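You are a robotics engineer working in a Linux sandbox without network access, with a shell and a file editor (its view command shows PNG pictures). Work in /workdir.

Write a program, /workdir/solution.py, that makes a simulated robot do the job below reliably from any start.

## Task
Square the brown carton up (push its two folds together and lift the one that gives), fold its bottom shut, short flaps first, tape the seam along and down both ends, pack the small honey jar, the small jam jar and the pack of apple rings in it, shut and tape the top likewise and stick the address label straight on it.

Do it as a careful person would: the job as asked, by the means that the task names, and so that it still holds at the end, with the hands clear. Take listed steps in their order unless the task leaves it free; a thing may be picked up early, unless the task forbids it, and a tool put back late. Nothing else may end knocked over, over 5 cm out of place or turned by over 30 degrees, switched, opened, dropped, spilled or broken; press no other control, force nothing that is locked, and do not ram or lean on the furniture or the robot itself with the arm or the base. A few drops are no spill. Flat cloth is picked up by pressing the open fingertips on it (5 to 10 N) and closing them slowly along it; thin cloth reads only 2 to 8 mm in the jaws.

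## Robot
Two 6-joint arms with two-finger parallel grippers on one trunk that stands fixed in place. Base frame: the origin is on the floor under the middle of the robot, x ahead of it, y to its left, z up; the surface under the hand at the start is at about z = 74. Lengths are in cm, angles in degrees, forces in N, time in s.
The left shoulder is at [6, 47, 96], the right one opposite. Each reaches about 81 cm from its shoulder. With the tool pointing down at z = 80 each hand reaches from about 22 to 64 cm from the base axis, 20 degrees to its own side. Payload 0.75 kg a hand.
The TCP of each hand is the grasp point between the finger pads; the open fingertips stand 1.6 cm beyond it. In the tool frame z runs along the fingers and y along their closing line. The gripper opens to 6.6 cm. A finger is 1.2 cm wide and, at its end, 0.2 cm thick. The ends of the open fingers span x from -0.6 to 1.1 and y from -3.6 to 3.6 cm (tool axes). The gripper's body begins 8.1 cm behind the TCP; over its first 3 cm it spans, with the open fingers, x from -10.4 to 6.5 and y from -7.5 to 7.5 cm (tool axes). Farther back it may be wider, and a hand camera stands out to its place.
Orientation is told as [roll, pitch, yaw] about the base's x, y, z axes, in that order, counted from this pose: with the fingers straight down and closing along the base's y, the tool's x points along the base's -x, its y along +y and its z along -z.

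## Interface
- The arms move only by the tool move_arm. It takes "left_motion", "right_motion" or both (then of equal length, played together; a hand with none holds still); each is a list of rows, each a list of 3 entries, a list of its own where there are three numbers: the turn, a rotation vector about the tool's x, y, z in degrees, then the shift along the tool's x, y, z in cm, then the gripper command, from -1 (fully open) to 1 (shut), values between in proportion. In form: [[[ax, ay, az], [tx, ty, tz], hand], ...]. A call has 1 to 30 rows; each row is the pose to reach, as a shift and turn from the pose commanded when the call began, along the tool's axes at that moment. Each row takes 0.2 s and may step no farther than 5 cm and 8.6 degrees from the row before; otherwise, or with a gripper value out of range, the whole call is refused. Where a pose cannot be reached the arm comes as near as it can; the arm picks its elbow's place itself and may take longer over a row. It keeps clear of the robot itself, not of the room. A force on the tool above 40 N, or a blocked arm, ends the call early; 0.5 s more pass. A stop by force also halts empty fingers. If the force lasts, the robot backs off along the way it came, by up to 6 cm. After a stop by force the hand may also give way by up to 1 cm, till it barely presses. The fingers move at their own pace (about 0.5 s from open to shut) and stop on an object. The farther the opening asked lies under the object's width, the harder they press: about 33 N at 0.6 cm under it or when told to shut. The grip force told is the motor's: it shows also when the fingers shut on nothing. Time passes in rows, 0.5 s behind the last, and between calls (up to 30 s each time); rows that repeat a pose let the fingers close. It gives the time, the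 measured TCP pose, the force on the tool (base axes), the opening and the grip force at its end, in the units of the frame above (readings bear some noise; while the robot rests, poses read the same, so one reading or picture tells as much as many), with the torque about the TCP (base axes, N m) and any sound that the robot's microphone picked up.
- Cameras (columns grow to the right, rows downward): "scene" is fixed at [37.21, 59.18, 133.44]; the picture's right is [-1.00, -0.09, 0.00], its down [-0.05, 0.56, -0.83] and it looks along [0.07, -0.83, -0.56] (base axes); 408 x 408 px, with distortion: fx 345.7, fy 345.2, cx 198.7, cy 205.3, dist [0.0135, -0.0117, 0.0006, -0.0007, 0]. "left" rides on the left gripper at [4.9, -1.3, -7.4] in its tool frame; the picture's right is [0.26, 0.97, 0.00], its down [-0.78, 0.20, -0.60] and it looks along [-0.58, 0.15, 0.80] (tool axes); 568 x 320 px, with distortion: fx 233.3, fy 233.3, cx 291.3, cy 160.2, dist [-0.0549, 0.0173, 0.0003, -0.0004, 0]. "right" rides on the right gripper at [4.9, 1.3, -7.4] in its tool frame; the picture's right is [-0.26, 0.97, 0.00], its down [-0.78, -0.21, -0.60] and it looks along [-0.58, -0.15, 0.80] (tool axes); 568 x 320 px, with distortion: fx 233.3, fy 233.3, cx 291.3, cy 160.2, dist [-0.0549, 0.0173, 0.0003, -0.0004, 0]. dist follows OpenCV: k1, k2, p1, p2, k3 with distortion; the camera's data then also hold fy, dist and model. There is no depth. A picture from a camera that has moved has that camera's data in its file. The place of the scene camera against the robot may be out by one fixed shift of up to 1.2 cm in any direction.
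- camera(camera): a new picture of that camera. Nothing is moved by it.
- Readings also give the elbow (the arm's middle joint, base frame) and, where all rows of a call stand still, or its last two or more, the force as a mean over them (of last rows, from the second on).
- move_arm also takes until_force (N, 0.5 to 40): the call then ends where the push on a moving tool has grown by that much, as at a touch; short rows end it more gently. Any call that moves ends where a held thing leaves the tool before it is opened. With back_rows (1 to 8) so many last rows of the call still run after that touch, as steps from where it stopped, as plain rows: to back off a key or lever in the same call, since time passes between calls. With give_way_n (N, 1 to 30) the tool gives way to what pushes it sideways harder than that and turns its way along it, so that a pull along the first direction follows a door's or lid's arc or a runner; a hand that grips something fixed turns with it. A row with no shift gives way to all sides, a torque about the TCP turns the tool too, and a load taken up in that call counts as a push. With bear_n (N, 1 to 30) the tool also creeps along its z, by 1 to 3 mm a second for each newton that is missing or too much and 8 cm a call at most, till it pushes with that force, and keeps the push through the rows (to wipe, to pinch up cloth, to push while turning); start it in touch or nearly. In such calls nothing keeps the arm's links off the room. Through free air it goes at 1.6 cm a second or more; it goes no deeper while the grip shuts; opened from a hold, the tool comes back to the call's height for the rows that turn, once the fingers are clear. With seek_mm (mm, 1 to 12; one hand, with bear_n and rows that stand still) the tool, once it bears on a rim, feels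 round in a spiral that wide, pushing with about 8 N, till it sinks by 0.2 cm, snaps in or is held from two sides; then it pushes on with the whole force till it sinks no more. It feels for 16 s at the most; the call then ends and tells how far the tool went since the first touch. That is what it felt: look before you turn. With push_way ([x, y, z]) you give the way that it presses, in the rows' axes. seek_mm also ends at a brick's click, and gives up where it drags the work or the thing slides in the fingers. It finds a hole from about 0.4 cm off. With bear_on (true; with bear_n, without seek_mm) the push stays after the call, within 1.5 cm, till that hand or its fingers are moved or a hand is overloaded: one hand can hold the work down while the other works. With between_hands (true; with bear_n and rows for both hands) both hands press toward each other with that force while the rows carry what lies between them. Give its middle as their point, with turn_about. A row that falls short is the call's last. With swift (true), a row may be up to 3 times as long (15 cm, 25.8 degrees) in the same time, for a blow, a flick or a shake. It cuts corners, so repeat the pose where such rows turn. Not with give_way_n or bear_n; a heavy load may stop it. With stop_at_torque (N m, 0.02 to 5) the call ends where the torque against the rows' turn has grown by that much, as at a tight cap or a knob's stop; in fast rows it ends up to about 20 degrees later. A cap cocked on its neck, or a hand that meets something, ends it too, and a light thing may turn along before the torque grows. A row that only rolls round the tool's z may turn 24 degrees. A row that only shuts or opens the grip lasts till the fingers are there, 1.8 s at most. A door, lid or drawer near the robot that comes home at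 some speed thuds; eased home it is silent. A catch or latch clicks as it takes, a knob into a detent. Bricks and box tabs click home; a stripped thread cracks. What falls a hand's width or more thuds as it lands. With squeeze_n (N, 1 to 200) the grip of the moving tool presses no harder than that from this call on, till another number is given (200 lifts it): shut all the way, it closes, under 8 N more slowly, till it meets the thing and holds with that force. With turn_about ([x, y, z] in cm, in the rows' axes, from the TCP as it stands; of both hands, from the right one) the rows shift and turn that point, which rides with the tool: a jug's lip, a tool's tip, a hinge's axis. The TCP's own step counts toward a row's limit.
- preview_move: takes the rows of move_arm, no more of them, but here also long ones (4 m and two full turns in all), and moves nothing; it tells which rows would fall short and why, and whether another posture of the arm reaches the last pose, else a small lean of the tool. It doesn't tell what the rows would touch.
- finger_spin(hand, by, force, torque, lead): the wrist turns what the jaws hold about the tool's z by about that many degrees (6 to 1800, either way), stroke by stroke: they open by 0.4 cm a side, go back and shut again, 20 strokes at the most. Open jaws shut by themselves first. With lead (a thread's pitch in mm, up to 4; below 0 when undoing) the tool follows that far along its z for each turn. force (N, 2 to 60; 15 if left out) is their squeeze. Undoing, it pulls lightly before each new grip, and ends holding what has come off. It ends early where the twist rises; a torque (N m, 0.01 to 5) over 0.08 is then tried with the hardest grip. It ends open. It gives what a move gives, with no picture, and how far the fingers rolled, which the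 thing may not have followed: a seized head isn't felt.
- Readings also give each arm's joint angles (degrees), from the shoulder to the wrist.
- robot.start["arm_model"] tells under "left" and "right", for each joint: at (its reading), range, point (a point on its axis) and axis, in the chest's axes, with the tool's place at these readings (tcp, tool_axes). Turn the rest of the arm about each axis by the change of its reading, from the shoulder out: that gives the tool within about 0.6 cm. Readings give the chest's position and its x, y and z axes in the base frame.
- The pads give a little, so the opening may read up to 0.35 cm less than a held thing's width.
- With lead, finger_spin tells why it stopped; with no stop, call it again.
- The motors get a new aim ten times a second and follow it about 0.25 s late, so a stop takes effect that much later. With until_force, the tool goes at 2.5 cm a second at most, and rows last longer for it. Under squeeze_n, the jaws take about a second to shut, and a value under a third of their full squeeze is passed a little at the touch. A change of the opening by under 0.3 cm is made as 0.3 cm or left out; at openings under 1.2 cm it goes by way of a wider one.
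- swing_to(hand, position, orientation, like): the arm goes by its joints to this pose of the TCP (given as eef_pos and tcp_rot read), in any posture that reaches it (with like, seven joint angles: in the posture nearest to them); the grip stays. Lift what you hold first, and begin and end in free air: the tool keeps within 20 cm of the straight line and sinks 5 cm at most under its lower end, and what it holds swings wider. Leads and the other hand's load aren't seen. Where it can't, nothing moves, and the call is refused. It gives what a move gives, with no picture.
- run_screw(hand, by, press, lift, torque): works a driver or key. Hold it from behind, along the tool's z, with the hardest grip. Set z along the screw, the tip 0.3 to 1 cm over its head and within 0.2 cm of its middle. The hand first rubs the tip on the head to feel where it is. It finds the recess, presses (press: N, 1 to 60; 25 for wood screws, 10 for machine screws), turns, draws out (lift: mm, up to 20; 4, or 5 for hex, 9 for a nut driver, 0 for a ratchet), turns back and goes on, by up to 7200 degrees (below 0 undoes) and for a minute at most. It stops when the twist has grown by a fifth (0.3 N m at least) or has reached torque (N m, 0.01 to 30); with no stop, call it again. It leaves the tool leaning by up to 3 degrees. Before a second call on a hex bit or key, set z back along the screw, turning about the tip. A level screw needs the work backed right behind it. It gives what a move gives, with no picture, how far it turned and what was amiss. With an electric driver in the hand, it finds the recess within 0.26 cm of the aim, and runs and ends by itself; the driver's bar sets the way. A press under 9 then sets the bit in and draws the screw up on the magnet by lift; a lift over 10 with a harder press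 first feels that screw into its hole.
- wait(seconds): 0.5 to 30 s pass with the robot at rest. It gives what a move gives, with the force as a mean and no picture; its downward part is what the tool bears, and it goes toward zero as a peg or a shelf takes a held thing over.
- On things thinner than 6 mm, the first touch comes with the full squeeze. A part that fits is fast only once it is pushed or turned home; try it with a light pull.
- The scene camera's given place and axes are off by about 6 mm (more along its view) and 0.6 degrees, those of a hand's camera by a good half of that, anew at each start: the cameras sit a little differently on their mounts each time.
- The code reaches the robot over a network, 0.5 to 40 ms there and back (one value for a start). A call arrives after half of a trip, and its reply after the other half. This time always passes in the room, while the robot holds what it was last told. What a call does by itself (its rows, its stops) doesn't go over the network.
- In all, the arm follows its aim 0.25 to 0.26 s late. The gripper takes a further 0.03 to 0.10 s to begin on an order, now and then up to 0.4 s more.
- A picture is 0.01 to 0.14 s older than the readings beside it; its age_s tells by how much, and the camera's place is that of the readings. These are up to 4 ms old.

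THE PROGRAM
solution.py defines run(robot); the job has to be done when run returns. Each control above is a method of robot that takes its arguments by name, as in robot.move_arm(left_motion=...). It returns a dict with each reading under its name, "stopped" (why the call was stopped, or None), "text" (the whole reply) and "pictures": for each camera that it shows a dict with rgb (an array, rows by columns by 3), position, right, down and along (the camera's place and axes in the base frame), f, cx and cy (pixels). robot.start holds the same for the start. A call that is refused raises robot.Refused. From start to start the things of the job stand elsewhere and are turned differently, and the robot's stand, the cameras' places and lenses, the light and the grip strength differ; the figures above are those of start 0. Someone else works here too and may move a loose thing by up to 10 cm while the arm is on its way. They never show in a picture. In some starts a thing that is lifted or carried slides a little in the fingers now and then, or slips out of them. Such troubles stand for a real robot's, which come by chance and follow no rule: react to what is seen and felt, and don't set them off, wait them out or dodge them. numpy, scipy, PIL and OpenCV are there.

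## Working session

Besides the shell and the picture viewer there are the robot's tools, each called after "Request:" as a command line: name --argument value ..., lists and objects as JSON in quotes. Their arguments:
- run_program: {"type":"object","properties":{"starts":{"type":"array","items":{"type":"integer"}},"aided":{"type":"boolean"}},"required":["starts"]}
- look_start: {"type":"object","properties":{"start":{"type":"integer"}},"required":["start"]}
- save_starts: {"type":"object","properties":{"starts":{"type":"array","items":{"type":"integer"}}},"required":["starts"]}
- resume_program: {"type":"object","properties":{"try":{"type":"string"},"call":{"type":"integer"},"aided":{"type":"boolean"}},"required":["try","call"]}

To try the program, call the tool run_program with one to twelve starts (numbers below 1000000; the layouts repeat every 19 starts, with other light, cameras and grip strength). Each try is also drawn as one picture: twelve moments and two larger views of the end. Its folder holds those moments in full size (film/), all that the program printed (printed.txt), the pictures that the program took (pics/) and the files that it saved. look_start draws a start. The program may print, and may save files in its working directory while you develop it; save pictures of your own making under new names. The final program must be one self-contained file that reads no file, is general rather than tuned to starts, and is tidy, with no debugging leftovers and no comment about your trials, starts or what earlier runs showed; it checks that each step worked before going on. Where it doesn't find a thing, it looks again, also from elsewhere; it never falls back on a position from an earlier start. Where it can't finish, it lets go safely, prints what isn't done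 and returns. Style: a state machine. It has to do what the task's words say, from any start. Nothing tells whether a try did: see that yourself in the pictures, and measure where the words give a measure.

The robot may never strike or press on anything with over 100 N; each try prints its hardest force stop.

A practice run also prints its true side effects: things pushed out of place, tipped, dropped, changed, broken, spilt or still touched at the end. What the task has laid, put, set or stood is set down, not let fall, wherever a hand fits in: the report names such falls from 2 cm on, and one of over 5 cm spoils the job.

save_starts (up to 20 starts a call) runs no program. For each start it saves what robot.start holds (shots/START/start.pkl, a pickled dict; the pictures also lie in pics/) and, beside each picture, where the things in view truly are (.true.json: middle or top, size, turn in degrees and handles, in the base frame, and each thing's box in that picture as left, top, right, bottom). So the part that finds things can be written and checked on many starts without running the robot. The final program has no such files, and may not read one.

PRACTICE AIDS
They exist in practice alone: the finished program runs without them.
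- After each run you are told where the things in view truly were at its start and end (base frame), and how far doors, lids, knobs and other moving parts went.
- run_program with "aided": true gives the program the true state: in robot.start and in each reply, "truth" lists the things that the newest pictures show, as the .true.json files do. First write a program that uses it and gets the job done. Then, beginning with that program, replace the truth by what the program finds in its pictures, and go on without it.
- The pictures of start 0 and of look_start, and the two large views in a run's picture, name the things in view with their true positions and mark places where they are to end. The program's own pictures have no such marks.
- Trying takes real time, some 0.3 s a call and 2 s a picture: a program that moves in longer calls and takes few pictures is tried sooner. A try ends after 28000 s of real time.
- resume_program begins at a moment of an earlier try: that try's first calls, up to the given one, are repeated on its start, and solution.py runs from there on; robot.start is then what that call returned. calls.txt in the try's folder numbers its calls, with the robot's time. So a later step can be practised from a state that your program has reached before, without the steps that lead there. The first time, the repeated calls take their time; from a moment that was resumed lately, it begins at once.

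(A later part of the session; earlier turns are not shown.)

```bash
cd /workdir; sed -n 1,330p dev/src/g_job.py
```

```text
# ---------------------------------------------------------------- the job

FLAT_EDGE = np.vstack([grid(np.linspace(-17, 17, 18), [-12, 12], [0.5]), grid([-17, 17], np.linspace(-12, 12, 13), [0.5])])
STEPS = ("the carton is not squared up", "its bottom is not taped shut", "the goods are not all packed", "its top is not taped shut",
         "the label is not stuck on")
MOST_VISITS = collections.defaultdict(lambda: 8, assess=90, recover=16, align=24, choose_good=30, hand_over=12, put_in=12, fold_short=14, survey=4)


class Job(Bench):
    """The state machine. Each state is a method that returns the name of the next one."""

    def __init__(self, robot):
        super().__init__(robot)
        self.visits = collections.Counter()
        self.spot = None  # where the standing carton is worked on
        self.gun_home = None
        self.gun_held = gun_in_hand(HANGING)
        self.strips = 0  # laid on the side that is up
        self.taped = 0  # sides
        self.good = None  # the one that is being packed
        self.packed = []
        self.lost = set()  # things that have fallen out of a hand

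    def run(self):
        state = "survey"
        while state != "done":
            state = self.step(state)

    def step(self, state):
        self.visits[state] += 1
        if self.visits[state] > MOST_VISITS[state]:
            print(f"{state}: tried too often")
            return "give_up"
        try:
            return getattr(self, state)()
        except Exception as trouble:
            print(f"{state}: {trouble}")
            return "recover"

    def assess(self):
        """Look at the carton and choose the step that it needs next."""
        if self.carton is None:
            return "survey"
        if self.gun_home is None or self.lost:
            return "take_stock"
        self.find_carton()
        if self.lying:
            return "stand_up" if self.carton[3] > 82 else "align"
        upright = on_bottom(self.carton)
        if self.taped > upright:
            return "take_label" if upright else "turn_over"
        packing = upright and len(self.packed) < len(GOODS)
        if self.carton[NEAR_LONG] < 25 and np.any(abs(self.carton[:3] - self.spot) > vec(1.5, 1.5, 5) * (1 if packing else 1.7)):
            return "turn_round"
        if packing:
            return "choose_good"
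        if self.carton[SHORTS].min() < 35:
            return "fold_short"
        if self.carton[FAR_LONG] < 25:
            return "fold_far_long"
        return "fold_near_long" if self.carton[NEAR_LONG] < 25 else "press_shut"

    def recover(self):
        """After a setback: put back what is still held, and draw both hands away."""
        for hand, hold in list(self.holds.items()):
            if not self.holding(hand):
                if hold.what in (thing.name for thing in THINGS):
                    self.lost.add(hold.what)
                del self.holds[hand]
            elif hold.what == GUN.name:
                return "return_gun"
            else:
                self.put_back(hand)
        for hand in HANDS:
            self.withdraw(hand)
        if self.perches:
            self.park(*HANDS)
        return "assess"

    def put_back(self, hand):
        """Set what a hand holds down where the hand took it."""
        M, here = self.holds[hand].pose, self.arms[hand].tool
        if distance(here, M)[0] > 3:
            height = max(here[2, 3], M[2, 3] + 8, 102 if self.holds[hand].what in PACKING else 0)
            self.rig.go(hand, shifted(here, Z * (height - here[2, 3])), 0)
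            self.rig.glide(hand, shifted(M, Z * (height - M[2, 3])))
            self.rig.go(hand, shifted(M, 2 * Z))
        self.rig.go(hand, M, 0, step=0.5)
        self.release(hand, self.arms[hand].gap + 3)

    def give_up(self):
        """Let go of everything as gently as can be, and tell what is not done."""
        for hand in HANDS:
            with contextlib.suppress(Trouble):
                if self.holding(hand):
                    self.lay_gun_down() if self.holds[hand].what == GUN.name else self.put_back(hand)
            with contextlib.suppress(Trouble):
                self.withdraw(hand)
        done = (self.carton is not None and not self.lying, self.taped > 0, len(self.packed) == len(GOODS), self.taped > 1, False)
        print("Not finished:", "; ".join(step for step, is_done in zip(STEPS, done) if not is_done))
        return "done"

    # ------------------------------------------------------------ taking stock

    def survey(self):
        """Learn from views of the flat carton what the arms and cameras are off by."""
        self.choose_perches(self.eyes.take("scene"))
        self.park(*HANDS)
        pictures = self.look()
        place = next((place for place in (self.find_flat([picture]) for picture in pictures) if place is not None), None)
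        if place is None:
            raise Trouble("the carton is not found")
        for hand in HANDS:
            pictures += self.views(hand, vec(*place[:2], TABLE), 8)
            self.park(hand)
        pictures.append(self.eyes.take("scene"))
        place, support = self.eyes.calibrate(CARTON, lying_carton, place, pictures)
        if not supported(support) or not supported(support[-1:]):
            raise Trouble("the views of the carton do not agree")
        self.carton = self.before = np.r_[place, 2]
        return "take_stock"

    def take_stock(self):
        """Find the things that have not been seen yet or have fallen."""
        for hand, things in (("right", [GUN]), ("left", [FEEDER, BOARD, *GOODS])):
            wanted = [thing for thing in things if thing.name in self.lost or thing.name not in [*self.places, *self.packed]]
            if wanted:
                self.find_things(wanted, hand)
        if self.gun_home is None:
            self.gun_home = self.places[GUN.name]
        self.lost.clear()
        return "assess"

    # ------------------------------------------------------------ squaring the carton up

    def squaring_choices(self, C):
        """For the carton lying at C: the room for the right hand, then the best lean of the left one and the best slide."""
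        solids = self.solids()
        yield self.room("right", [C @ fold_lift(2, 0), backed(shifted(C @ fold_lift(2, 0), C[:3, 0]), 4)], solids, HALF_OPEN), 0
        room, lean = max((min(self.room("left", [C @ fold_stop(2, lean, 0), shifted(C @ fold_stop(2, lean, 0), -0.7 * C[:3, 0])], solids, HALF_OPEN), 2)
                          - abs(lean - 20) / 40, lean) for lean in (15, 20, 25))
        yield room, lean
        overbent = apply(C, carton_points(lying_carton((0, 0, 0, 135))))
        yield max((min(self.room("left", [C @ fold_stop(corner, lean, slide) for corner in (30, 45, 65, 85)], solids, HALF_OPEN),
                       self.room("right", [C @ fold_lift(corner, slide) for corner in (15, 30, 135)], solids, HALF_OPEN),
                       clearance(overbent + slide * C[:3, 0], solids), self.flap_pinch(C @ pose((slide - 7, 0, 0)))[0], 2) - abs(slide - 8) / 99,
                   slide) for slide in (4, 8, 12))

    def flap_pinch(self, T):
        """The room and the pose for taking the uppermost bottom flap of the tube that lies at T."""
        options = [T @ tip(vec(0, -6.7, 14.5), rz(turn) @ aim(Y, X)) for turn in (0, 15, 30)]
        return max(((min(self.room("right", [M, backed(M, 7)], self.solids(), 5.3), 2), M) for M in options), key=lambda option: option[0])

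    def align(self):
        """Slide the flat carton to where both hands have room at its folds."""
        if self.carton[3] > 12 or self.visits["align"] > 4 + 3 * self.visits["square"]:
            return "square"
        C = self.frame
        here, solids = self.carton[:3], self.solids()
        now = min(clearance(apply(C, FLAT_EDGE), solids), 0.8)

        def rooms(place):
            yield apply(planar(*place), grid([-19], [-2, 2], [0]))[:, 0].min() - TABLE_EDGE + 1
            yield 2.5 + min(clearance(apply(planar(*(here + (place - here) * s)), FLAT_EDGE), solids) - now for s in (1, 0.7, 0.35)) * 5
            yield from (room for room, _ in self.squaring_choices(planar(*place)))

        places = [here] + [place for place in grid(np.arange(36, 55, 1.5), np.arange(-32, -4, 1.5), range(-120, -29, 6))
                           if np.any(abs(place - here) > (1, 1, 6))]
        target, _ = best_of(places, lambda place: 0.02 * np.linalg.norm((place - here) * (1, 1, 0.3)) + 0.7 * (place is not here), rooms, 2)
        if target is here:
            return "square"
        contact = apply(C, (2, 0, 2 * CARD))
        ahead, D = unit((contact - self.arms["right"].shoulder) * (1, 1, 0)), planar(*target) @ inverse(C)
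        options = [tip(contact + 0.6 * sin(lean) * Z, leaning(lean, ahead, -ahead)) for lean in (0, 12, 24)]
        M = max(options, key=lambda M: min(self.room("right", [M, D @ M], solids), 2))
        way = [planar(*(here + (target - here) * s)) @ inverse(C) @ M for s in np.linspace(0, 1, 5)]
        pull = way[-1][:3, 3] - M[:3, 3]
        self.travel("right", [backed(M, 9)] + way)
        self.rig.go("right", backed(M, 1.5))
        self.rig.go("right", M, -14 * Z, step=0.5)
        self.rig.go("right", way, -14 * Z + 5 * pull / max(np.linalg.norm(pull), 3), step=1, turn=3, hold=1)
        self.rig.go("right", [backed(way[-1], 1), backed(way[-1], 9)], 0)
        self.carton = np.r_[target, 2]
        self.park("right")
        return "assess"

    def square(self):
        """Push the folds together, lift the right one and bend the tube over so far that it springs back square."""
        C, start = self.frame, self.carton[3]
        u = C[:3, 0]
        _, lean, slide = (choice for _, choice in self.squaring_choices(C))
        start = start if start > 8 else 2
        C = C @ pose((-slid(start, slide), 0, 0))
        stop, lift = (lambda corner: C @ fold_stop(corner, lean, slide)), (lambda corner: C @ fold_lift(corner, slide))
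        ready = {"left": shifted(stop(start), -0.9 * u), "right": shifted(lift(start), 1.2 * u)}
        self.travel("left", [backed(ready["left"], 12), ready["left"], stop(85)])
        self.travel("right", [backed(ready["right"], 12), ready["right"], lift(45), lift(140)])
        self.rig.move({hand: (shifted(backed(M, 0.5), Z), 0, HALF_OPEN) for hand, M in ready.items()})
        self.rig.move({hand: (M, -2 * Z, None) for hand, M in ready.items()}, step=0.5, hold=1)
        self.rig.move({"left": (shifted(stop(start), 0.3 * u), 4 * u - 2 * Z, None), "right": (lift(start), -5 * u - Z, None)}, step=0.4, hold=1)
        corners = [start] + [corner for corner in (5, 8, 12, 17, 24, 32, 45, 60, 75, 85) if corner > start + 2]
        pushes = np.interp(corners, [8, 17, 24, 32, 45, 75], [19 + 2 * min(self.visits["square"], 4), 15, 11, 8, 6, 4])
        self.rig.move({"left": (None, pushes[0] * u / 2 - 2 * Z, None), "right": (None, -pushes[0] * u, None)}, hold=1)
        C = shifted(C, u * np.clip(self.miss("right") @ u, -2, 1))
        for part in (slice(0, 4), slice(4, -3), slice(-3, None)):
            stages = list(zip(corners, pushes))[part]
            if stages:
                self.rig.move({"left": ([shifted(stop(corner), 0.3 * u) for corner, _ in stages], [push * u / 2 - 3 * Z for _, push in stages], None),
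                               "right": ([lift(corner) for corner, _ in stages], [-push * u - 5 * Z * ramp(corner, 30, 85) for corner, push in stages], None)},
                              step=0.4, hold=1)
                if abs(self.miss("right") @ u) > 2.5:
                    raise Trouble("the carton does not open")
        self.rig.go("right", lift(95), -3 * u - 8 * Z, step=0.5)
        self.rig.go("left", [backed(stop(85), 3), shifted(backed(stop(85), 4), 12 * Z), shifted(backed(stop(85), 8), 22 * Z)], 0)
        self.rig.go("right", [lift(corner) for corner in (105, 120, 135, 143)], -2 * u - 8 * Z, step=0.5, hold=3)
        self.rig.go("right", [shifted(lift(corner), u + Z) for corner in (135, 120, 105, 90)] + [backed(lift(85), 12)], 0, step=1.5)
        self.carton = np.r_[self.carton[:2] + u[:2] * (slide - slid(start, slide)), self.carton[2], 88]
        self.park(*HANDS)
        return "assess"

    def work_spot(self, rim):
        """Where the carton, with its rim at this height, is best folded and taped: x, y and yaw."""
        emptied = GOODS if rim == RIM_ON_BOTTOM else ()
        solids, beside_gun = self.solids(emptied), self.solids((GUN, *emptied))
        guns = [gun_at(*stage[:3]) for stage in TO_WALL[1:] + UP_WALL[1:] + DOWN_WALL[-1:] + CUT[-1:] + AWAY]
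        outline = carton_points(standing_carton(vec(0, 0, 0, rim, 90, 0, 0, 0, 0))) - rim * Z

        def rooms(place):
            F = planar(*place, rim)
            yield clearance(apply(F, outline), self.solids()) - 1
            yield self.room("right", [F @ G @ inverse(self.gun_held) for G in guns], beside_gun, 2.3)
            yield clearance(np.vstack([apply(F @ G, GUN_POINTS) for G in guns]), beside_gun)
            yield self.room("left", [F @ M for M in (long_ramp(1, 0), long_ramp(1, 82), longs_hold(45)[0], longs_hold(90)[0], side_hold(0.6))], solids)
            yield self.room("right", [F @ M for M in (short_hook(1, 0), short_hook(-1, 0), short_hook(-1, 104), long_ramp(-1, 0), long_ramp(-1, 82))], solids)
            if rim == RIM_ON_FLAPS:
                yield min(self.room(hand, [F @ pose((0, 0, -6)) @ corner_grip(end, 47, away) for away in (0, 4)], solids, 5)
                          for hand, end in zip(HANDS, (-1, 1)))

        places = grid(np.arange(36, 45), np.arange(-26, -7), range(-66, -33, 4))
        return best_of(places, lambda place: 0.03 * np.linalg.norm((place - (39, -17, -50)) * (1, 1, 0.3)), rooms, 2)

    def stand_up(self):
        """Take the tube by a bottom flap and stand it bottom up."""
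        C, corner = self.frame, self.carton[3]
        _, M = self.flap_pinch(C @ pose((14 * cos(corner) - 7, 0, 14 * sin(corner) - 14)))
        middle = C @ pose((7 * cos(corner) - 7, 0, CARD + 7 * sin(corner)))
        self.spot, _ = self.work_spot(RIM_ON_FLAPS)
        held = inverse(middle) @ M
        lifted = [shifted(M, 5 * Z), shifted(about(M[:3, 3], C[:3, 0], -20) @ M, 13 * Z)]
        down = planar(*self.spot, TABLE + 11.9) @ pose(R=rx(-90)) @ held
        self.travel("right", [backed(M, 7.5), M] + lifted + self.arms["right"].glide_way(lifted[-1], shifted(down, 7 * Z)))
        self.rig.go("right", M, jaws=5.3, step=1.5)
        self.grip("right", "carton", 200, 0.05, 0.8)
        self.rig.go("right", lifted, step=1.5, turn=4)
        self.rig.glide("right", shifted(down, 7 * Z))
        self.rig.go("right", shifted(down, 2 * Z))
        self.rig.go("right", down, step=0.5)
        self.carton = np.r_[self.spot, RIM_ON_FLAPS, 180 - corner, np.zeros(4)]
        self.release("right", 4.5)
        self.rig.go("right", shifted(down, 9 * Z))
        self.park("right")
        return "assess"

    # ------------------------------------------------------------ shutting one side

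    def fold_short(self):
        """Hook a short flap that still stands and bend it well over."""
        F, end, angles = self.frame, 1 if self.carton[FAR_SHORT] < 35 else -1, np.linspace(0, 104, 18)
        way = [F @ short_hook(end, angle) for angle in angles]
        self.travel("right", [shifted(way[0], 6 * Z)] + way[::6])
        self.rig.go("right", shifted(way[0], Z), jaws=0, hold=1)
        self.rig.go("right", way[0], -7 * Z, step=0.5)
        self.rig.go("right", way, [-Z * np.interp(angle, [10, 40], [7, 3]) - 2 * end * cos(angle) * F[:3, 0] for angle in angles], step=0.5)
        self.rig.wait(3)
        self.rig.go("right", shifted(way[-1], 13 * Z), 0)
        self.carton[FAR_SHORT if end > 0 else NEAR_SHORT] = 55
        self.park("right")
        return "assess"

    def wedge(self, hand, side):
        """Lay a hand across a long flap and wedge that inward. Returns the way back."""
        F, angles = self.frame, np.linspace(0, 82, 21)
        way = [F @ long_ramp(side, angle) for angle in angles]
        back = -way[0][:3, 2]
        self.travel(hand, [shifted(way[0], 4 * back + 6 * Z)] + way[::5])
        self.rig.go(hand, shifted(way[0], 1.2 * Z), jaws=0, hold=1)
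        self.rig.go(hand, way[0], -8 * Z, step=0.5)
        self.rig.go(hand, way, [-Z * np.interp(angle, [30, 70], [11, 6]) - 2 * side * cos(angle) * F[:3, 1] for angle in angles], step=0.5)
        self.carton[SHORTS] = 84
        self.carton[FAR_LONG if side > 0 else NEAR_LONG] = 46
        return [shifted(way[i], 1.5 * Z) for i in (16, 12, 8)] + [shifted(way[8], 7 * back + 7 * Z)]

    def fold_far_long(self):
        """Hold both short flaps down with the right hand and fold the far long one over them with the left."""
        F = self.frame
        self.travel("right", [F @ shorts_hold(12), F @ shorts_hold(0)])
        self.rig.go("right", F @ shorts_hold(5))
        self.rig.go("right", F @ shorts_hold(-0.1, -4.6), -5 * Z, step=0.5)
        back = self.wedge("left", 1)
        self.rig.go("right", [F @ shorts_hold(10, -3), F @ shorts_hold(14, 4)], 0)
        self.rig.wait(4)
        self.rig.go("left", back, 0, step=1.5)
        self.park(*HANDS)
        return "assess"

    def fold_near_long(self):
        back = self.wedge("right", -1)
        self.rig.wait(4)
        self.rig.go("right", back, 0, step=1.5)
        self.park("right")
        return "assess"

    def press_shut(self):
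        """Press both long flaps flat with the left hand, which stays on them."""
        F = self.frame
        angles = (45, 55, 65, 75, 90)
        way, openings = zip(*((F @ M, opening) for M, opening in map(longs_hold, angles)))
        self.travel("left", [shifted(way[0], 8 * Z), way[-1], F @ side_hold(0.6)])
        self.rig.go("left", shifted(way[0], 1.5 * Z))
        self.rig.go("left", way[0], -8 * Z, step=0.5)
        self.rig.go("left", way, [-Z * np.interp(angle, [45, 90], [9, 19]) for angle in angles], openings, step=0.4, hold=1)
        self.carton[LONGS + SHORTS] = 90
        self.find_carton()
        if self.miss("left")[2] > 1 or self.carton[LONGS].min() < 75:
            raise Trouble("the flaps do not lie flat")
        return "take_gun"

    def grip_gun(self):
        """Grip the lying gun by its handle, close to the roll."""
        arm = self.arms["right"]
```

```bash
cd /workdir; sed -n 331,660p dev/src/g_job.py
```

```text
        def grip_pose():
            q = arm.solve(planar(*self.places[GUN.name]) @ pose(2.9 * Z) @ GUN_GRIP, None if self.perched("right") else arm.q)
            return arm.forward(np.r_[q[:5], np.clip(q[5] - arm.offset[5], -171, 171) + arm.offset[5]])

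        self.park("right")
        M = grip_pose()
        self.travel("right", [backed(M, 10), M])
        self.close_look(GUN, "right")
        M = grip_pose()
        self.rig.go("right", [backed(M, 6), M], jaws=4.6, step=1.5)
        self.grip("right", GUN.name, 15, 1.7, 2.9)
        return M

    def take_gun(self):
        """Lift the gun; it swings down between the fingertips until its handle rests against the hand."""
        M = self.grip_gun()
        ahead = M[:3, 0]
        top = shifted(M, 25 * Z + 6 * ahead)
        self.rig.go("right", [shifted(M, 13 * Z + 4 * ahead), top], 3 * Z, step=1)
        self.rig.go("right", about(top[:3, 3], np.cross(Z, ahead), -25) @ top)
        self.rig.go("right", hold=6, squeeze_n=200)
        self.gun_held = gun_in_hand(HANGING)
        self.rig.glide("right", self.frame @ gun_at(17, 8, 0) @ inverse(self.gun_held))
        self.check_grip("right")
        return "tape"

    def see_gun(self):
        """Renew how the gun sits in the hand."""
        pictures, M = [self.eyes.take("scene"), self.eyes.take("right")], self.arms["right"].tool
        seat, _, support = fit(GUN.parts, lambda seat: [M @ gun_in_hand(seat) @ pose(-2.9 * Z)] * len(GUN.parts), HANGING,
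                               (8, 1.5, 0.3, 1, 1.5), pictures, reaches=(40, 25, 16, 10, 8, 6))
        if not supported(support[-1:]):
            raise Trouble("the tape gun does not hang as it should")
        self.gun_held = gun_in_hand(seat)

    def roll(self, stages, step=0.5, **options):
        """Take the gun through some stages of its stroke."""
        F, poses, loads = self.frame, [], []
        for u, z, tilt, along, up in stages:
            G = F @ gun_at(u, z, tilt)
            M, push = G @ inverse(self.gun_held), F[:3, :3] @ (along, 0, up)
            torque = np.cross(apply(G, NOSE) - M[:3, 3], push) + np.cross(apply(G, 2 * X) - M[:3, 3], 3 * Z)
            poses.append(M)
            loads.append(np.r_[push + 3 * Z, torque / 100])
        self.rig.go("right", poses, loads, step=step, turn=4, **options)

    def roller(self):
        return apply(inverse(self.frame) @ self.arms["right"].tool @ self.gun_held, NOSE)

    def tape(self):
        """Run the tape up the far end, along the seam and down the near end, and cut it."""
        F = self.frame
        self.roll(TO_WALL[:1], 1.5)
        self.see_gun()
        self.roll(TO_WALL, 1.5)
        self.strips += 1
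        self.roll(ON_WALL, 0.4, hold=3)
        wall = self.roller()[0]
        self.roll(UP_WALL)
        for z in (1.3, 2, 2.7):
            self.roll([(11.3, z, -65, -5, 4)])
            if self.roller()[0] < wall - 0.65:
                break
        self.roll(ONTO_TOP)
        self.rig.go("left", shifted(self.arms["left"].goal, 4 * Z), 0, step=1)
        self.rig.go("left", [F @ side_hold(4), F @ side_hold(1.2)], jaws=0)
        self.rig.go("left", F @ side_hold(0.6), -12 * Z, step=0.5)
        self.roll(ALONG_TOP)
        self.roll(DOWN_WALL)
        self.roll(CUT)
        self.roll(AWAY, 1.5)
        return "return_gun"

    def lay_gun_down(self):
        """Set the gun's nose down and lay the gun back where it lay at first."""
        M, angles = planar(*self.gun_home) @ inverse(planar(*self.places[GUN.name])) @ self.holds["right"].pose, np.arange(56, -1, -8)
        way = [shifted(M, M[:3, 0] * (19.7 - 19.7 * cos(angle) + 2.9 * sin(angle)) + Z * (19.7 * sin(angle) + 2.9 * cos(angle) - 2.9)) for angle in angles]
        self.rig.glide("right", shifted(way[0], 6 * Z), force=3 * Z)
        self.rig.go("right", way, [Z * angle / 20 for angle in angles], step=1)
        self.places[GUN.name] = self.gun_home
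        self.release("right", 4.6)
        self.rig.go("right", backed(M, 10))

    def return_gun(self):
        """Take both hands off the carton and put the gun back."""
        F, M, (u, w, z) = self.frame, self.arms["right"].tool, self.roller()
        beside = abs(u) < 20 and abs(w) < 10
        if beside and z < 6:
            away = 3 * np.sign(u) * F[:3, 0] * (z < 0.5)
            self.rig.go("right", [shifted(M, away), shifted(M, away + (7 - z) * Z)], 3 * Z, step=1.5)
        self.withdraw("left")
        self.park("left")
        if beside:
            self.roll([(max(u, -10), 10, 0, 0, 0), (18, 10, 0, 0, 0)], 2.5)
        self.lay_gun_down()
        self.park("right")
        return "check_tape"

    def check_tape(self):
        """See whether the tape lies all along the seam and down both ends; if not, another strip is laid."""
        if self.strips:
            self.find_carton()
            self.pictures += self.views("right", apply(self.frame, (10, 0, 0)), 1, (30, 40), self.frame[:3, 0])
            self.park("right")
            seen = self.tape_seen() > 0.07
            if seen.all() or self.strips > 1 and seen[2:-2].all():
                self.taped, self.strips = self.taped + 1, 0
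            else:
                print("check_tape: the tape is incomplete")
                self.before[LONGS] = 46
        return "assess"

    # ------------------------------------------------------------ turning the carton over

    def turn_over(self):
        """Take the carton by two opposite edges and roll it half a turn about that diagonal."""
        start = self.frame @ pose(-6 * Z)
        self.spot, _ = self.work_spot(RIM_ON_BOTTOM)
        solids, ends = self.solids(), dict(zip(HANDS, (-1, 1)))

        def carton(x, y, yaw, z, roll):
            return pose((x, y, z), rz(yaw) @ from_rotvec(unit(X - Y) * roll))

        def rooms(place):
            B = carton(*place, TABLE + 6.1, 180)
            yield clearance(apply(B, grid([-10.4, 0, 10.4], [-7.4, 0, 7.4], [0, 6])), solids) - 1
            yield min(self.room(hand, [B @ corner_grip(end, -47, away) for away in (0, 4)], solids, 5) for hand, end in ends.items())

        landing, _ = best_of(grid(np.arange(36, 45), np.arange(-26, -7), range(-60, -19, 5)),
                             lambda place: 0.03 * np.linalg.norm((place - (*self.spot[:2], -35)) * (1, 1, 0.3)), rooms, 2)

        def carry(stages, **options):
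            self.rig.move({hand: ([B @ corner_grip(end, pitch) for B, pitch in stages], [-12 * end * B[:3, :3] @ unit((10.35, -7.35, 0)) for B, _ in stages], None)
                           for hand, end in ends.items()}, **options)

        aloft = [(carton(39, -15, -45, 98, roll), 0) for roll in range(0, 181, 30)]
        for hand, end in ends.items():
            self.travel(hand, [shifted(start @ corner_grip(end, 47, 4), 10 * Z), start @ corner_grip(end, 47)] + [B @ corner_grip(end, 0) for B, _ in aloft[::3]])
        self.rig.move({hand: (start @ corner_grip(end, 47, 4), 0, 5) for hand, end in ends.items()})
        self.rig.move({hand: (start @ corner_grip(end, 47), 0, 5) for hand, end in ends.items()}, step=1)
        carry([(start, 47)], hold=1)
        carry([(shifted(start, 5 * Z), 40), aloft[0]], step=1.5, turn=5)
        carry(aloft)
        down = carton(*landing, TABLE + 6.1, 180)
        carry([(shifted(down, 7 * Z), -40), (shifted(down, 2 * Z), -47)], step=1.5, turn=5)
        carry([(shifted(down, -0.5 * Z), -47)], step=0.5)
        self.carton = np.r_[landing - (0, 0, 90), RIM_ON_BOTTOM, 90, np.zeros(4)]
        self.rig.move({hand: (None, 0, None) for hand in HANDS})
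        self.rig.move({hand: ([down @ corner_grip(end, -47, 4), shifted(down @ corner_grip(end, -47, 5), 14 * Z)], 0, None) for hand, end in ends.items()})
        self.park(*HANDS)
        return "assess"

    def turn_round(self):
        """Take the standing carton by a long flap and bring it to the spot where it is worked on."""
        here = self.carton[:3]
        held = tip(vec(0, -7.175 + 4 * sin(self.carton[NEAR_LONG]), 4), aim(-Z, X))
        way = [planar(*(here + (self.spot - here) * s), self.carton[3]) @ held for s in np.linspace(0, 1, 5)]
        self.travel("right", [backed(way[0], 9)] + way)
        self.rig.go("right", way[0], jaws=5.3)
        self.grip("right", "carton", 200, 0.05, 0.8)
        self.rig.go("right", [shifted(M, 0.3 * Z) for M in way] + way[-1:], step=1.5, turn=4)
        self.carton[:3] = self.spot
        self.release("right", 4.3)
        self.rig.go("right", backed(way[-1], 9))
        self.park("right")
        return "assess"

    # ------------------------------------------------------------ packing

    def best_grasp(self, hand, thing, place, lean, solids):
        """The best pose in which a hand takes a thing that stands at a place, and the room that it leaves."""
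        top, outward = vec(*place[:2], place[3] + PACKING[thing.name].height), heading(place[:2] - self.arms[hand].shoulder[:2])

        def taking(yaw):
            return grasp(top, yaw, lean, 3 if hand == "left" else 2.2)

        yaw, room = best_of(place[2] + vec(0, 180) if thing is PACK else range(-180, 180, 15), lambda yaw: abs(wrap(yaw - outward)) / 900,
                            lambda yaw: [self.room(hand, [taking(yaw), backed(taking(yaw), 4)], solids)], 1.5)
        return taking(yaw), room

    def around(self, thing):
        return self.solids([thing]) + self.carton_solids()

    def choose_good(self):
        """Take the first of the goods that the right hand reaches or can be handed."""
        for self.good in (thing for thing in GOODS if thing.name not in self.packed):
            if self.best_grasp("right", self.good, self.places[self.good.name], PACKING[self.good.name].lean, self.around(self.good))[1] > 0.6:
                return "put_in"
            if self.relay(self.good)[-1] > 0.3:
                return "hand_over"
        raise Trouble("there is no room to hand the goods over")

    def pick(self, hand, thing, M, onward):
        """Grip one of the goods in a pose that is corrected from close by."""
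        good = PACKING[thing.name]
        self.travel(hand, [backed(M, 9), M] + onward)
        M = self.close_look(thing, hand) @ M
        self.rig.go(hand, [backed(M, 5), M], step=1.5)
        self.grip(hand, thing.name, good.squeeze, good.width - 0.8, good.width + 0.6)
        return M

    def relay(self, thing):
        """How the left hand best moves a thing into the right hand's reach: the spot, both poses, and the room left."""
        good, board = PACKING[thing.name], inverse(planar(*self.places[BOARD.name]))
        solids, beside_board = self.around(thing), self.solids([thing, BOARD]) + self.carton_solids()
        picks = {lean: self.best_grasp("left", thing, self.places[thing.name], lean, solids) for lean in (0, -12, 12, -24, 24, -34, 34)}
        outline = np.vstack([part.points[::4] for part in thing.parts])
        spots = []
        for place in grid(np.arange(29.5, 48, 1.5), np.arange(-14, 12, 1.5), range(-90, 90, 20) if thing is PACK else [0]):
            beyond = (abs(apply(board @ planar(*place), outline)[:, :2]) - (5, 10)).max(1)
            if beyond.max() < 0.5 or beyond.min() > 0.8:
                spots.append(np.r_[place, thing.foot if beyond.max() < 0.5 else TABLE])

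        def placing(spot):
            return max(((lean, *self.best_grasp("left", thing, spot, lean, solids)) for lean in picks if picks[lean][1] > 0),
                       key=lambda option: min(option[2], picks[option[0]][1]) - abs(option[0]) / 100, default=(0, None, -9))

        def rooms(spot):
            points = apply(planar(*spot), outline)
            yield min(points[:, 0].min() - TABLE_EDGE + 1.5, clearance(points, beside_board))
            yield self.best_grasp("right", thing, spot, good.lean, solids)[1] - 0.1
            lean, _, room = placing(spot)
            yield min(room, picks[lean][1])

        spot, room = best_of(spots, lambda spot: np.hypot(spot[0] - 34, spot[1]) / 40, rooms, 1.3)
        lean, N, _ = placing(spot)
        return spot, picks[lean][0], N, room

    def hand_over(self):
        """Bring the chosen thing, with the left hand, to where the right hand reaches it."""
        thing = self.good
        spot, M, N, _ = self.relay(thing)
        M = self.pick("left", thing, M, self.arms["left"].glide_way(shifted(M, 9 * Z), shifted(N, 9 * Z)) + [N])
        self.rig.go("left", shifted(M, 9 * Z), 1.5 * Z)
        self.rig.glide("left", shifted(N, 9 * Z))
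        self.rig.go("left", shifted(N, 1.5 * Z))
        self.rig.go("left", shifted(N, -0.3 * Z), 0, step=0.5)
        self.check_grip("left")
        self.places[thing.name] = spot
        self.release("left", OPEN)
        self.rig.go("left", backed(N, 9))
        self.park("left")
        return "assess"

    def put_in(self):
        """Stand the chosen thing in the carton with the right hand."""
        thing = self.good
        good, F, arm = PACKING[thing.name], self.frame, self.arms["right"]
        M, _ = self.best_grasp("right", thing, self.places[thing.name], good.lean, self.around(thing))
        inside = F @ packed_grasp(good)
        above = F @ grasp(vec(good.u / 2, good.w / 2, 9.5 + good.height), good.yaw + 90, good.lean, 2.2)

        def lifted(M):
            return [about(M[:3, 3] + height * Z, np.cross(M[:3, 3] - arm.shoulder, Z), tilt) @ shifted(M, height * Z) for height, tilt in ((6, 0), (19, 18))]

        M = self.pick("right", thing, M, lifted(M) + arm.glide_way(lifted(M)[-1], above) + [inside])
        self.rig.go("right", lifted(M), 1.5 * Z)
        self.rig.glide("right", above)
        self.rig.go("right", [blend(shifted(above, -12 * Z), shifted(inside, 6 * Z), 0.7), shifted(inside, 2 * Z)], step=1.5)
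        self.rig.go("right", shifted(inside, -0.3 * Z), 0, step=0.5)
        self.check_grip("right")
        self.packed.append(thing.name)
        del self.places[thing.name]
        self.release("right", arm.gap + 1.2)
        self.rig.go("right", [backed(inside, 4), backed(inside, 15)], step=1.5)
        self.park("right")
        return "assess"

    # ------------------------------------------------------------ labelling

    def take_label(self):
        """Pinch the label's free end and draw it off the feeder."""
        self.find_things([FEEDER], "left")
        L = planar(*self.places[FEEDER.name]) @ pose(7.5 * Z, rz(90))
        M, N, back = L @ LABEL_PINCH, self.frame @ LABEL_SPOT @ LABEL_PINCH, -L[:3, 0]
        self.travel("left", [shifted(M, 5 * back + 2 * Z), M, shifted(N, 8 * Z), N])
        self.rig.go("left", shifted(M, 4 * back), jaws=3, hold=1)
        self.rig.go("left", M, step=0.7, hold=1)
        self.rig.go("left", jaws=0, hold=6)
        self.rig.go("left", [shifted(M, 4 * back + Z), shifted(M, 9 * back + 2 * Z)], step=0.5)
        self.rig.go("left", shifted(M, 9 * back + 12 * Z))
        self.rig.glide("left", shifted(N, 9 * Z))
        return "stick_label"

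    def see_label(self):
        """How the label has shifted and turned between the left fingertips."""
        pinch = self.arms["left"].tool @ inverse(LABEL_PINCH) @ pose(-3.3 * X)
        seat, _, support = fit(LABEL, lambda seat: [pinch @ pose((*seat[:2], 0), rz(seat[2]) @ ry(seat[3])) @ pose(3.3 * X)], (0, 0, 0, 30),
                               (0.7, 0.7, 6, 8), self.look(), reaches=(9, 6, 4, 3, 3))
        return pose(-3.3 * X) @ planar(*seat[:3], 0) @ pose(3.3 * X) if supported(support) else np.eye(4)

    def stick_label(self):
        """Lay the label on the top, far end first, and press it down."""
        target = self.frame @ LABEL_SPOT
        N, ahead = target @ inverse(self.see_label()) @ LABEL_PINCH, target[:3, 0]
        self.rig.go("left", [shifted(N, height * Z + ahead * (8.1 - np.sqrt(8.1 ** 2 - min(height, 3.5) ** 2))) for height in (6, 4, 2.5, 1.2, 0.3)], step=0.5)
        self.travel("right", [target @ label_press(1, 5), target @ label_press(-4, 0)])
        self.rig.go("right", target @ label_press(1, 1), jaws=3, hold=1)
        self.dab(target, [3.8, 2.2, 0.6])
        self.rig.go("left", jaws=1.5, hold=2)
        self.rig.go("left", shifted(N, 0.3 * Z - 4 * ahead), step=0.5)
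        self.rig.go("left", shifted(N, 8 * Z - 9 * ahead))
        self.park("left")
        self.dab(target, [-1, -2.5, -4])
        self.withdraw("right")
        self.park("right")
        return "check_label"

    def dab(self, target, spots):
        """Press the right fingertips on some spots of the label, and leave them on the last."""
        stages = [stage for x in spots for stage in ((x, 1, 0), (x, 0, 0), (x, 0, 6), (x, 0, 6), (x, 0, 0), (x, 1, 0))][:-2]
        M = self.arms["right"].goal
        self.rig.go("right", [shifted(M, Z)] + [target @ label_press(x, height) for x, height, _ in stages], [0 * Z] + [-push * Z for *_, push in stages], step=0.8)

    def check_label(self):
        self.find_carton()
        place, _, support = fit(LABEL, lambda place: [self.frame @ LABEL_SPOT @ planar(*place, 0)], (0, 0, 0), (2, 2, 8), self.pictures)
        if not supported(support):
            raise Trouble("the label is not on the carton")
        print(f"Done. The label lies {abs(place[2]):.0f} degrees off the seam's direction.")
        return "done"


def run(robot):
    Job(robot).run()
```

```bash
cd /workdir; cat dev/harness.py; cat dev/build.py; cat dev/brief.py; ls runs | tail -20
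```

```text
import pickle,sys,time,copy,traceback,warnings; warnings.simplefilter('ignore')
sys.path.insert(0,'/workdir/dev')
import lib as L
cv2.setNumThreads(1)
_print=print; _full=open('full.txt','w')
def say(*a): _print(*a,file=_full,flush=True)
def print(*a,**k):
    e=sys.exc_info()
    if e[0]: say('   at',[(x.name,x.lineno) for x in traceback.extract_tb(e[2])][1:6],'' if issubclass(e[0],Trouble) else 'BUG %r'%e[1])
    say('>>',*a)
    if 'quiet' not in OPTIONS: _print(str(a[0])[:100])
np.set_printoptions(precision=1,suppress=True,linewidth=170)
class Proxy:
    def __init__(s,robot,n=0):
        s.r=robot; s.start=robot.start; s.Refused=robot.Refused; s.n=n; s.log=[]; s.truth=robot.start.get('truth',[]); s.seen={}; s.fresh={}; s.last=robot.start; s.state=''; s.heard=''
    def __getattr__(s,name):
        def f(**k):
            s.n+=1
            try: r=getattr(s.r,name)(**k)
            except s.Refused as e: say('  !!',s.n,name,'refused',str(e)[:150]); raise
            if 'clock' in r: s.last=r
            if 'truth' in r:
                s.truth=r['truth']
                if name=='camera':
                    for t in s.truth:
                        o=s.seen.get(t['name'])
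                        if o and 'centre' in t and not t['name'].endswith(('flap','wall')) and np.linalg.norm(np.subtract(o['centre'],t['centre']))>1.5: say('     moved',s.n,t['name'],f0(o['centre']),f0(t['centre']),f0(t.get('size',[])),t.get('yaw'))
                    s.seen.update({t['name']:t for t in s.truth}); s.fresh.update({t['name']:t for t in s.truth})
            if name in('move_arm','swing_to'): s.fresh={}
            fr=sys._getframe(1); who=[]
            while fr:
                if isinstance(fr.f_locals.get('self'),Job) and fr.f_code.co_name not in('step','g'): who.append('%s:%d'%(fr.f_code.co_name,fr.f_lineno))
                fr=fr.f_back
            e=dict(kind='pic' if name=='camera' else name,n=s.n,t=time.time(),reply={a:b for a,b in r.items() if a not in('text','pictures')},last={a:b for a,b in s.last.items() if a not in('text','pictures','truth')},who=who,state=s.state,cam=k.get('camera'))
            if name!='camera': e['reply'].pop('truth',0)
            else:
                d=r['pictures'][k['camera']]; e['file']='p%03d_%s_%s.png'%(s.n,k['camera'],s.state); cv2.imwrite(e['file'],d['rgb'][...,::-1]); e['reply']['pictures']={k['camera']:{a:b for a,b in d.items() if a!='rgb'}}
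            e['goal']={h:a.goal for h,a in s.job.arms.items()}; e['load']={h:a.load for h,a in s.job.arms.items()}
            if len(s.log): s.log[-1].update(goal=e['goal'],load=e['load'],tool={h:a.tool for h,a in s.job.arms.items()})
            s.log.append(e)
            x=[l for l in r.get('text','').split('\n') if l.startswith(('stopped','heard')) or 'out of reach' in l]
            s.heard+=''.join(w.strip()[0] for l in x if l.startswith('heard') for w in l[6:].split(',') if w.strip() in('rip','snap'))+('.' if s.state=='tape' and name=='move_arm' else '')
            x=[l for l in x if not re.fullmatch(r'heard: (rip|snap|, )*',l) and not('left the tool' in l and s.state=='turn_over')]
            if x: say('  !!',s.n,who[-1] if who else '',re.sub(r' \(the readings.*|the force on the tool passed its limit|stopped in ','',' | '.join(x))[:130])
            return r
        return f
def snapshot(job):
    return dict(job={k:v for k,v in vars(job).items() if k not in('rig','arms','eyes','pictures','visits','good')},visits=dict(job.visits),good=job.good and job.good.name,holds={h:tuple(v) for h,v in job.holds.items()},
        arms={h:vars(a) for h,a in job.arms.items()},eyes={k:v for k,v in vars(job.eyes).items() if k not in('rig','arms')},seen=job.rig.robot.seen)
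exec(open('/workdir/dev/report.py').read())
def run(robot):
    snap=pickle.load(open(OPTIONS['resume'],'rb')) if 'resume' in OPTIONS else None
    px=Proxy(robot,snap['n'] if snap else 0); state='survey'
    if snap: px.start=snap['start']; px.seen=snap['seen']
    job=px.job=Job(px); hook_job(job,px); t0=time.time()
    if snap: restore(job,snap); state=OPTIONS.get('goto',snap['state']); px.last=snap['last']
    else: pickle.dump(px.start,open('start.pkl','wb'))
    def dump():
        d=snapshot(job); d['job'].pop('holds'); pickle.dump(dict(d,n=px.n,state=state,start=dict(px.start,pictures={k:dict(v,rgb=None) for k,v in px.start['pictures'].items()}),last={a:b for a,b in px.last.items() if a!='pictures'}),open('snap_%04d_%s.pkl'%(px.n,state),'wb'))
        pickle.dump(px.log,open('log.pkl','wb'))
    try:
        if 'exp' in OPTIONS:
            exec(open('/workdir/'+OPTIONS['exp']).read(),globals()); px.state='exp'; state=experiment(job,px) or 'done'
        while state not in('done',OPTIONS.get('stop')):
            if time.time()-t0>60*float(OPTIONS.get('minutes',75)): print('OUT OF TIME'); break
            dump(); px.state=state; new=job.step(state)
            try: report(job,px,state,new,time.time()-t0)
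            except Exception: traceback.print_exc(file=_full)
            state=new
    except Exception as e: print('CRASH',px.n,state,repr(e)[:90])
    finally: dump()
"""build.py [--final] [stop=STATE] [resume=RUN:STATE[:k]] [key=value ...]"""
import sys,glob,pickle,re
def source():
    s=''.join(open(f).read().rstrip('\n')+'\n\n\n' for f in sorted(glob.glob('/workdir/dev/src/*.py'))).rstrip('\n')+'\n'
    return s.replace('\n\n\n    ','\n\n    ')
if __name__=='__main__':
    s=source()
    if '--final' not in sys.argv:
        o=dict(a.split('=',1) for a in sys.argv[1:])
        if 'resume' in o:
            r=o['resume'].split(':'); f=sorted(glob.glob('/workdir/runs/%s/snap_*_%s.pkl'%(r[0],r[1])))[int(r[2]) if len(r)>2 else 0]
            o['resume']=f; print('resume',r[0],'call',int(f.split('snap_')[1].split('_')[0]))
        s+='\n\nOPTIONS=%r\n'%o+open('/workdir/dev/harness.py').read()
    open('/workdir/solution.py','w').write(s); compile(s,'solution.py','exec')
"""brief.py RUN [starts]: condensed full.txt"""
import sys,glob,re
run=sys.argv[1]; want=sys.argv[2].split(',') if len(sys.argv)>2 and sys.argv[2]!='all' else None; N=int(sys.argv[3]) if len(sys.argv)>3 else 999
for d in sorted(glob.glob('/workdir/runs/%s_start*'%run),key=lambda d:int(d.split('start')[1])):
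    st=d.split('start')[1]
    if want and st not in want: continue
    out=[]; seen=set()
    try: lines=open(d+'/full.txt').read().splitlines()
    except OSError: lines=open(d+'/printed.txt').read().splitlines()
    for l in lines:
        l=l.strip()
        if l.startswith('at ['):
            if 'BUG' not in l: l='@'+'/'.join('%s:%s'%x for x in re.findall(r"'(\w+)', (\d+)",l)[:2])
        if l.startswith('moved') and ('inside top' in l or 'brown carton' in l): continue
        m=re.match(r'(\d+) (\d+m) (\w+)>(\w+)(.*)',l)
        if m:
            n,t,a,b,rest=m.groups()
            if a=='assess': l='%s%s'%(n,rest.replace(' true',''))
            elif rest: l='%s %s%s'%(n,a,rest)
            else: l=a
            if a in('recover','choose_good') and b!='recover' and not rest: continue
        if l.startswith('>>'):
            if l[:60] in seen: l='>>same'
            seen.add(l[:60]); l=l[:110]
        out.append(l)
    print('==',st,'(L%d)'%(int(st)%19),t if lines and m else '',' | '.join(out[:N]))
061_start0
062_start0
063_start0
064_start0
065_start0
065_start18
066_start1
066_start10
066_start11
066_start13
066_start15
066_start16
066_start17
066_start2
066_start4
066_start6
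066_start7
066_start9
067_start7
068_start17
```

```bash
cd /workdir; cat dev/dry2.py; cat dev/dryall.sh; cat dev/vlib.py; cat dev/calls.py
```

```text
"""dry2.py LAYOUTS [stop=STATE] [v=1]: kinematic dry run with perfect perception; prints least room/margins per state"""
exec(open('/workdir/dev/vlib.py').read())
import traceback
LAY=pickle.load(open('/workdir/dev/layouts.pkl','rb')); O=dict(a.split('=') for a in sys.argv[2:])
ST0=pickle.load(open('/workdir/shots/0/start.pkl','rb'))
Arm.STIFFNESS=Arm.STIFFNESS*1e6
class Fake:
    class Refused(Exception): pass
    def __init__(s):
        s.start=ST0; s.st={k:v for k,v in ST0.items() if k!='pictures'}; s.k={h:Arm(h,ST0) for h in HANDS}; s.q={h:a.q for h,a in s.k.items()}; s.cmd={h:a.told for h,a in s.k.items()}; s.n=0; s.reset(); s.job=None
    def reset(s): s.worst={}
    def note(s,k,v):
        if v<s.worst.get(k,(99,))[0]:
            fr=sys._getframe(1); w=''
            while fr:
                if fr.f_code.co_name==s.state: w=fr.f_lineno
                fr=fr.f_back
            s.worst[k]=v,w
    def rep(s): s.n+=1; return dict(s.st,text='',stopped=None)
    def put(s,h,q):
        a=s.k[h]; s.q[h]=q; M=a.forward(q); s.st[h+'_eef_pos']=M[:3,3]; s.st[h+'_tcp_rot']=Rotation.from_matrix(M[:3,:3]@DOWN).as_euler('xyz',degrees=True); s.st[h+'_joint angles']=np.insert(q*a.signs,2,0)
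        s.note('lim'+h[0],a.margin(q)); s.note('q5'+h[0],abs(q[4]))
        if s.job.places: s.note('room'+h[0],clearance(a.body(q,s.job.arms[h].jaws),s.job.solids(s.without())))
        o=HANDS[h=='left']; P,Q=a.body(q)[::2],s.k[o].body(s.q[o])[::2]; s.note('hands',np.linalg.norm(P[:,None]-Q,axis=2).min())
    def without(s): return {'take_gun':[GUN],'tape':[GUN],'return_gun':[GUN],'hand_over':GOODS,'put_in':GOODS,'take_label':[FEEDER]}.get(s.state,())
    def move_arm(s,left_motion=None,right_motion=None,**k):
        ms={h:m for h,m in(('left',left_motion),('right',right_motion)) if m}; C=dict(s.cmd)
        for i in range(len(next(iter(ms.values())))):
            for h,m in ms.items():
                s.cmd[h]=M=C[h]@pose(m[i][1],from_rotvec(m[i][0])); q=s.k[h].solve(M,s.q[h])
                if q[2]<14: s.note('unreach'+h[0],-1); continue
                s.note('jump'+h[0],40-abs(q-s.q[h]).max()); s.put(h,q-Arm.SAG); s.st[h+'_finger_gap']=3.3*(1-m[i][2])
        return s.rep()
    def swing_to(s,hand,position,orientation,like):
        s.cmd[hand]=M=pose(position,Rotation.from_euler('xyz',orientation,degrees=True).as_matrix()@DOWN); q0=s.q[hand]; q=s.k[hand].solve(M,np.delete(like,2)*s.k[hand].signs)
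        for x in np.linspace(q0,q,6)[1:]:
            w=s.worst.get('q5'+hand[0]); s.put(hand,x); s.worst.pop('q5'+hand[0],0)
            if w: s.worst['q5'+hand[0]]=w
        return s.rep()
    def wait(s,seconds): return s.rep()
class Dry(Job):
    def look(s): return []
    def find_carton(s): s.carton=np.array(s.carton,float); s.before=s.carton.copy()
    def tape_seen(s): return np.ones(14)
    def see_label(s): return np.eye(4)
    def check_label(s): return 'done'
    def step(s,state): s.visits[state]+=1; assert s.visits[state]<60; return getattr(s,state)()
    def close_look(s,thing,hand): return np.eye(4)
    def check_grip(s,*a): pass
    def miss(s,hand): return np.zeros(3)
    def find_things(s,*a): pass
    def see_gun(s): pass
    def shot(s): pass
exec(open('/workdir/dev/dryhooks.py').read())
_reach=Arm.reach
def reach(s,M,near):
    q=_reach(s,M,near); f.note('eas'+s.hand[0],-distance(s.forward(q),M)[1]); return q
Arm.reach=reach
for st in (range(19) if sys.argv[1]=='all' else map(int,sys.argv[1].split(','))):
    f=Fake(); job=f.job=Dry(f); f.state='park'; job.choose_perches(Picture('scene',ST0['pictures']['scene'])); job.park(*HANDS)
    job.places={k:np.array(v) for k,v in LAY[st]['places'].items()}; job.carton=np.r_[LAY[st]['flat'],2]; job.gun_home=job.places[GUN.name]; job.eyes.take=lambda eye:None; state='assess'; t0=time.time(); out=[]
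    if 'goto' in O: state=O['goto']; prepare(job,state)
    try:
        while state not in('done',O.get('stop')):
            f.state=state; f.reset(); t1=time.time(); new=job.step(state)
            bad=['%s %.1f@%s'%(k,*v) for k,v in f.worst.items() if v[0]<{'eas':-4,'lim':-1,'q5':10,'roo':-0.1,'han':.8,'jum':15,'unr':0}[k[:3] if k[:2]!='q5' else 'q5']]
            info=describe(job,state,new)
            if bad or info or 'v' in O: out.append('%s%s%s%s'%(state,info,' [%s]'%', '.join(bad) if bad else '',' %.0fs'%(time.time()-t1) if time.time()-t1>8 else ''))
            state=new
    except Exception as e: out.append('FAIL %s %r %s'%(state,e,[x.lineno for x in traceback.extract_tb(e.__traceback__)][2:]))
    print(st,' | '.join(out),'n=%d'%f.n,flush=True)
cd /workdir; python3 dev/dry2.py 0,1,2,3,4,5,6,7,8,9 "$@" > /tmp/o1 & python3 dev/dry2.py 10,11,12,13,14,15,16,17,18 "$@" > /tmp/o2; wait; cat /tmp/o1 /tmp/o2 | sed -e 's/\. \+/ /g' -e 's/\[ \+/[/g' -e 's/\.\]/]/g'
import sys,glob,pickle,json,os,time,warnings; warnings.simplefilter('ignore')
sys.path.insert(0,'/workdir/dev')
import build as _b; _s=_b.source(); open('/tmp/src.py','w').write(_s); exec(compile(_s,'/tmp/src.py','exec'))
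np.set_printoptions(precision=2,suppress=True,linewidth=170)
import lib as L
def loadlog(r): return pickle.load(open(glob.glob('/workdir/runs/%s*/log.pkl'%r)[0],'rb'))
def alltruth(log):
    d={}
    for e in log:
        for t in e['reply'].get('truth',[]): d[t['name']]=t
    return d
class TB:
    def __init__(s,tr): s.truth=list(tr.values()) if isinstance(tr,dict) else tr
def draw(p,parts,places,s=2,reach=3):
    im=cv2.resize(np.clip(255*(p.rgb[...,::-1]/255)**.8,0,255).astype('uint8'),None,fx=s,fy=s,interpolation=cv2.INTER_CUBIC)
    e=find_edges(p,parts,places,reach)
    for t,n,o,c,v in zip(e['target'],e['normals'],e['offset'],e['clarity'],e['open_view']):
        q=(t-n*o+.5)*s-.5; cv2.circle(im,(int(round(q[0])),int(round(q[1]))),1,(0,255,0) if c>.3 and abs(o)<2 else (0,0,255) if v else (255,128,0),-1)
    return im
def sheet(ims,c,name='a'):
    H=max(i.shape[0] for i in ims); W=max(i.shape[1] for i in ims)
    ims=[np.pad(i,((0,H-i.shape[0]),(0,W-i.shape[1]),(0,0))) for i in ims]; ims+=[ims[0]*0]*(-len(ims)%c)
    cv2.imwrite('/workdir/view/%s.png'%name,np.vstack([np.hstack(ims[i:i+c]) for i in range(0,len(ims),c)]))
PAL=dict(dark=(60,60,60),card=(40,90,150),orange=(0,140,255),red=(0,0,255),yellow=(0,255,255),green=(0,200,0),blue=(255,80,0),cream=(170,255,200),pale=(255,255,255),slate=(110,110,110))
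def classes(p):
    im=np.full(p.rgb.shape,(128,0,128),float)
    for n in('pale','slate','dark','card','cream','orange','red','yellow','green','blue'):
        a=p.maps[n][...,None]; im=im*(1-a)+a*np.array(PAL[n])
    return im.astype('uint8')
class Replay:
    """feeds logged pictures (old Bot logs) through Eyes"""
    def __init__(s,st):
        s.start=pickle.load(open('/workdir/shots/%d/start.pkl'%st,'rb')); s.arms={h:Arm(h,s.start) for h in HANDS}; s.robot=s; s.eyes=Eyes(s)
    def camera(s,camera): return s.e['reply']
    def wait(s,t): pass
    def pic(s,e):
        s.e=e
        for a in s.arms.values(): a.read(e['last'])
        return s.eyes.take(e['cam'])
TRUE={'tape gun':'red tape gun','honey jar':'small honey jar','jam jar':'small jam jar','pack of apple rings':'pack of apple rings','board':'farm goods board','label feeder':'address label'}
def true_place(th,tr):
    t=tr.get(TRUE[th.name])
    return None if t is None else vec(*t['centre'][:2],t['yaw'],74 if th is FEEDER else t['foot_top_z'][0])
def load053(st):
    log=loadlog('053_start%d'%st); tr=alltruth(log); B,th=L.box_truth(TB(tr)); true=vec(B[0,3],B[1,3],heading(B[:3,0]))
    R=Replay(st); P=[R.pic(e) for i,e in enumerate(log) if e['kind']=='pic' and (e.get('tag')=='all' or log[i-1]['kind']=='wait')]
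    y,sup=R.eyes.calibrate(CARTON,lying_carton,true,P)
    return R,P,tr,y,true
def snaps(run,state): return [pickle.load(open(f,'rb')) for f in sorted(glob.glob('/workdir/runs/%s*/snap_*_%s.pkl'%(run,state)))]
class Log:
    """Log('054_start0'): job as at the given snapshot, and the logged pictures through its eyes"""
    Refused=KeyError
    def __init__(s,run,state='*',k=-1):
        s.log=loadlog(run+'/' if False else run) if '/' in run else pickle.load(open('/workdir/runs/%s/log.pkl'%run,'rb'))
        f=sorted(glob.glob('/workdir/runs/%s/snap_*_%s.pkl'%(run,state)))[k]; s.snap=snap=pickle.load(open(f,'rb')); s.start=snap['start']
        s.dir='/workdir/runs/%s/'%run; s.job=job=Job(s); restore(job,snap); job.rig.wait=lambda t:None
        s.tr=snap['seen']
    def camera(s,camera):
        r=s.e['reply']
        return dict(r,pictures={camera:dict(r['pictures'][camera],rgb=cv2.imread(s.dir+s.e['file'])[...,::-1])}) if 'file' in s.e else r
    def pic(s,e):
        if not isinstance(e,dict): e=[x for x in s.log if x['n']==e][0]
        s.e=e
        for a in s.job.arms.values(): a.read(e['last'])
        p=s.job.eyes.take(e['cam']); p.n=e['n']; p.truth=e['reply'].get('truth'); p.who=e['who']; return p
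    def pics(s,state=None,a=0,b=99999): return [s.pic(e) for e in s.log if e['kind']=='pic' and (state is None or e['state']==state) and a<=e['n']<=b]
exec(open('/workdir/dev/report.py').read())
"""calls.py RUN_startS a b [hands]: per call: goal tip, miss, force, load"""
exec(open('/workdir/dev/vlib.py').read()); exec(open('/workdir/dev/report.py').read())
lg=Log(sys.argv[1]); job=lg.job; a,b=int(sys.argv[2]),int(sys.argv[3]); hands=[h for h in HANDS if h[0] in (sys.argv[4] if len(sys.argv)>4 else 'lr')]
for i,e in enumerate(lg.log):
    if a<=e['n']<=b and e['kind']!='pic':
        s='%d %s %s'%(e['n'],e['kind'][:4],e['who'][0] if e['who'] else '')
        nx=e if 'tool' in e else lg.log[min(i+1,len(lg.log)-1)]
        for h in hands:
            job.arms[h].read(e['last']); M=job.arms[h].tool; G=nx['goal'][h]; t=apply(M,(0,0,TIP))
            s+=' | %s %s miss%s F%s ff%s g%.1f'%(h[0],f1(t),f1(t-apply(G,(0,0,TIP))),f0(e['last'][h+'_force']),f0(nx['load'][h][:3]),e['last'][h+'_finger_gap'])
        print(s)
```

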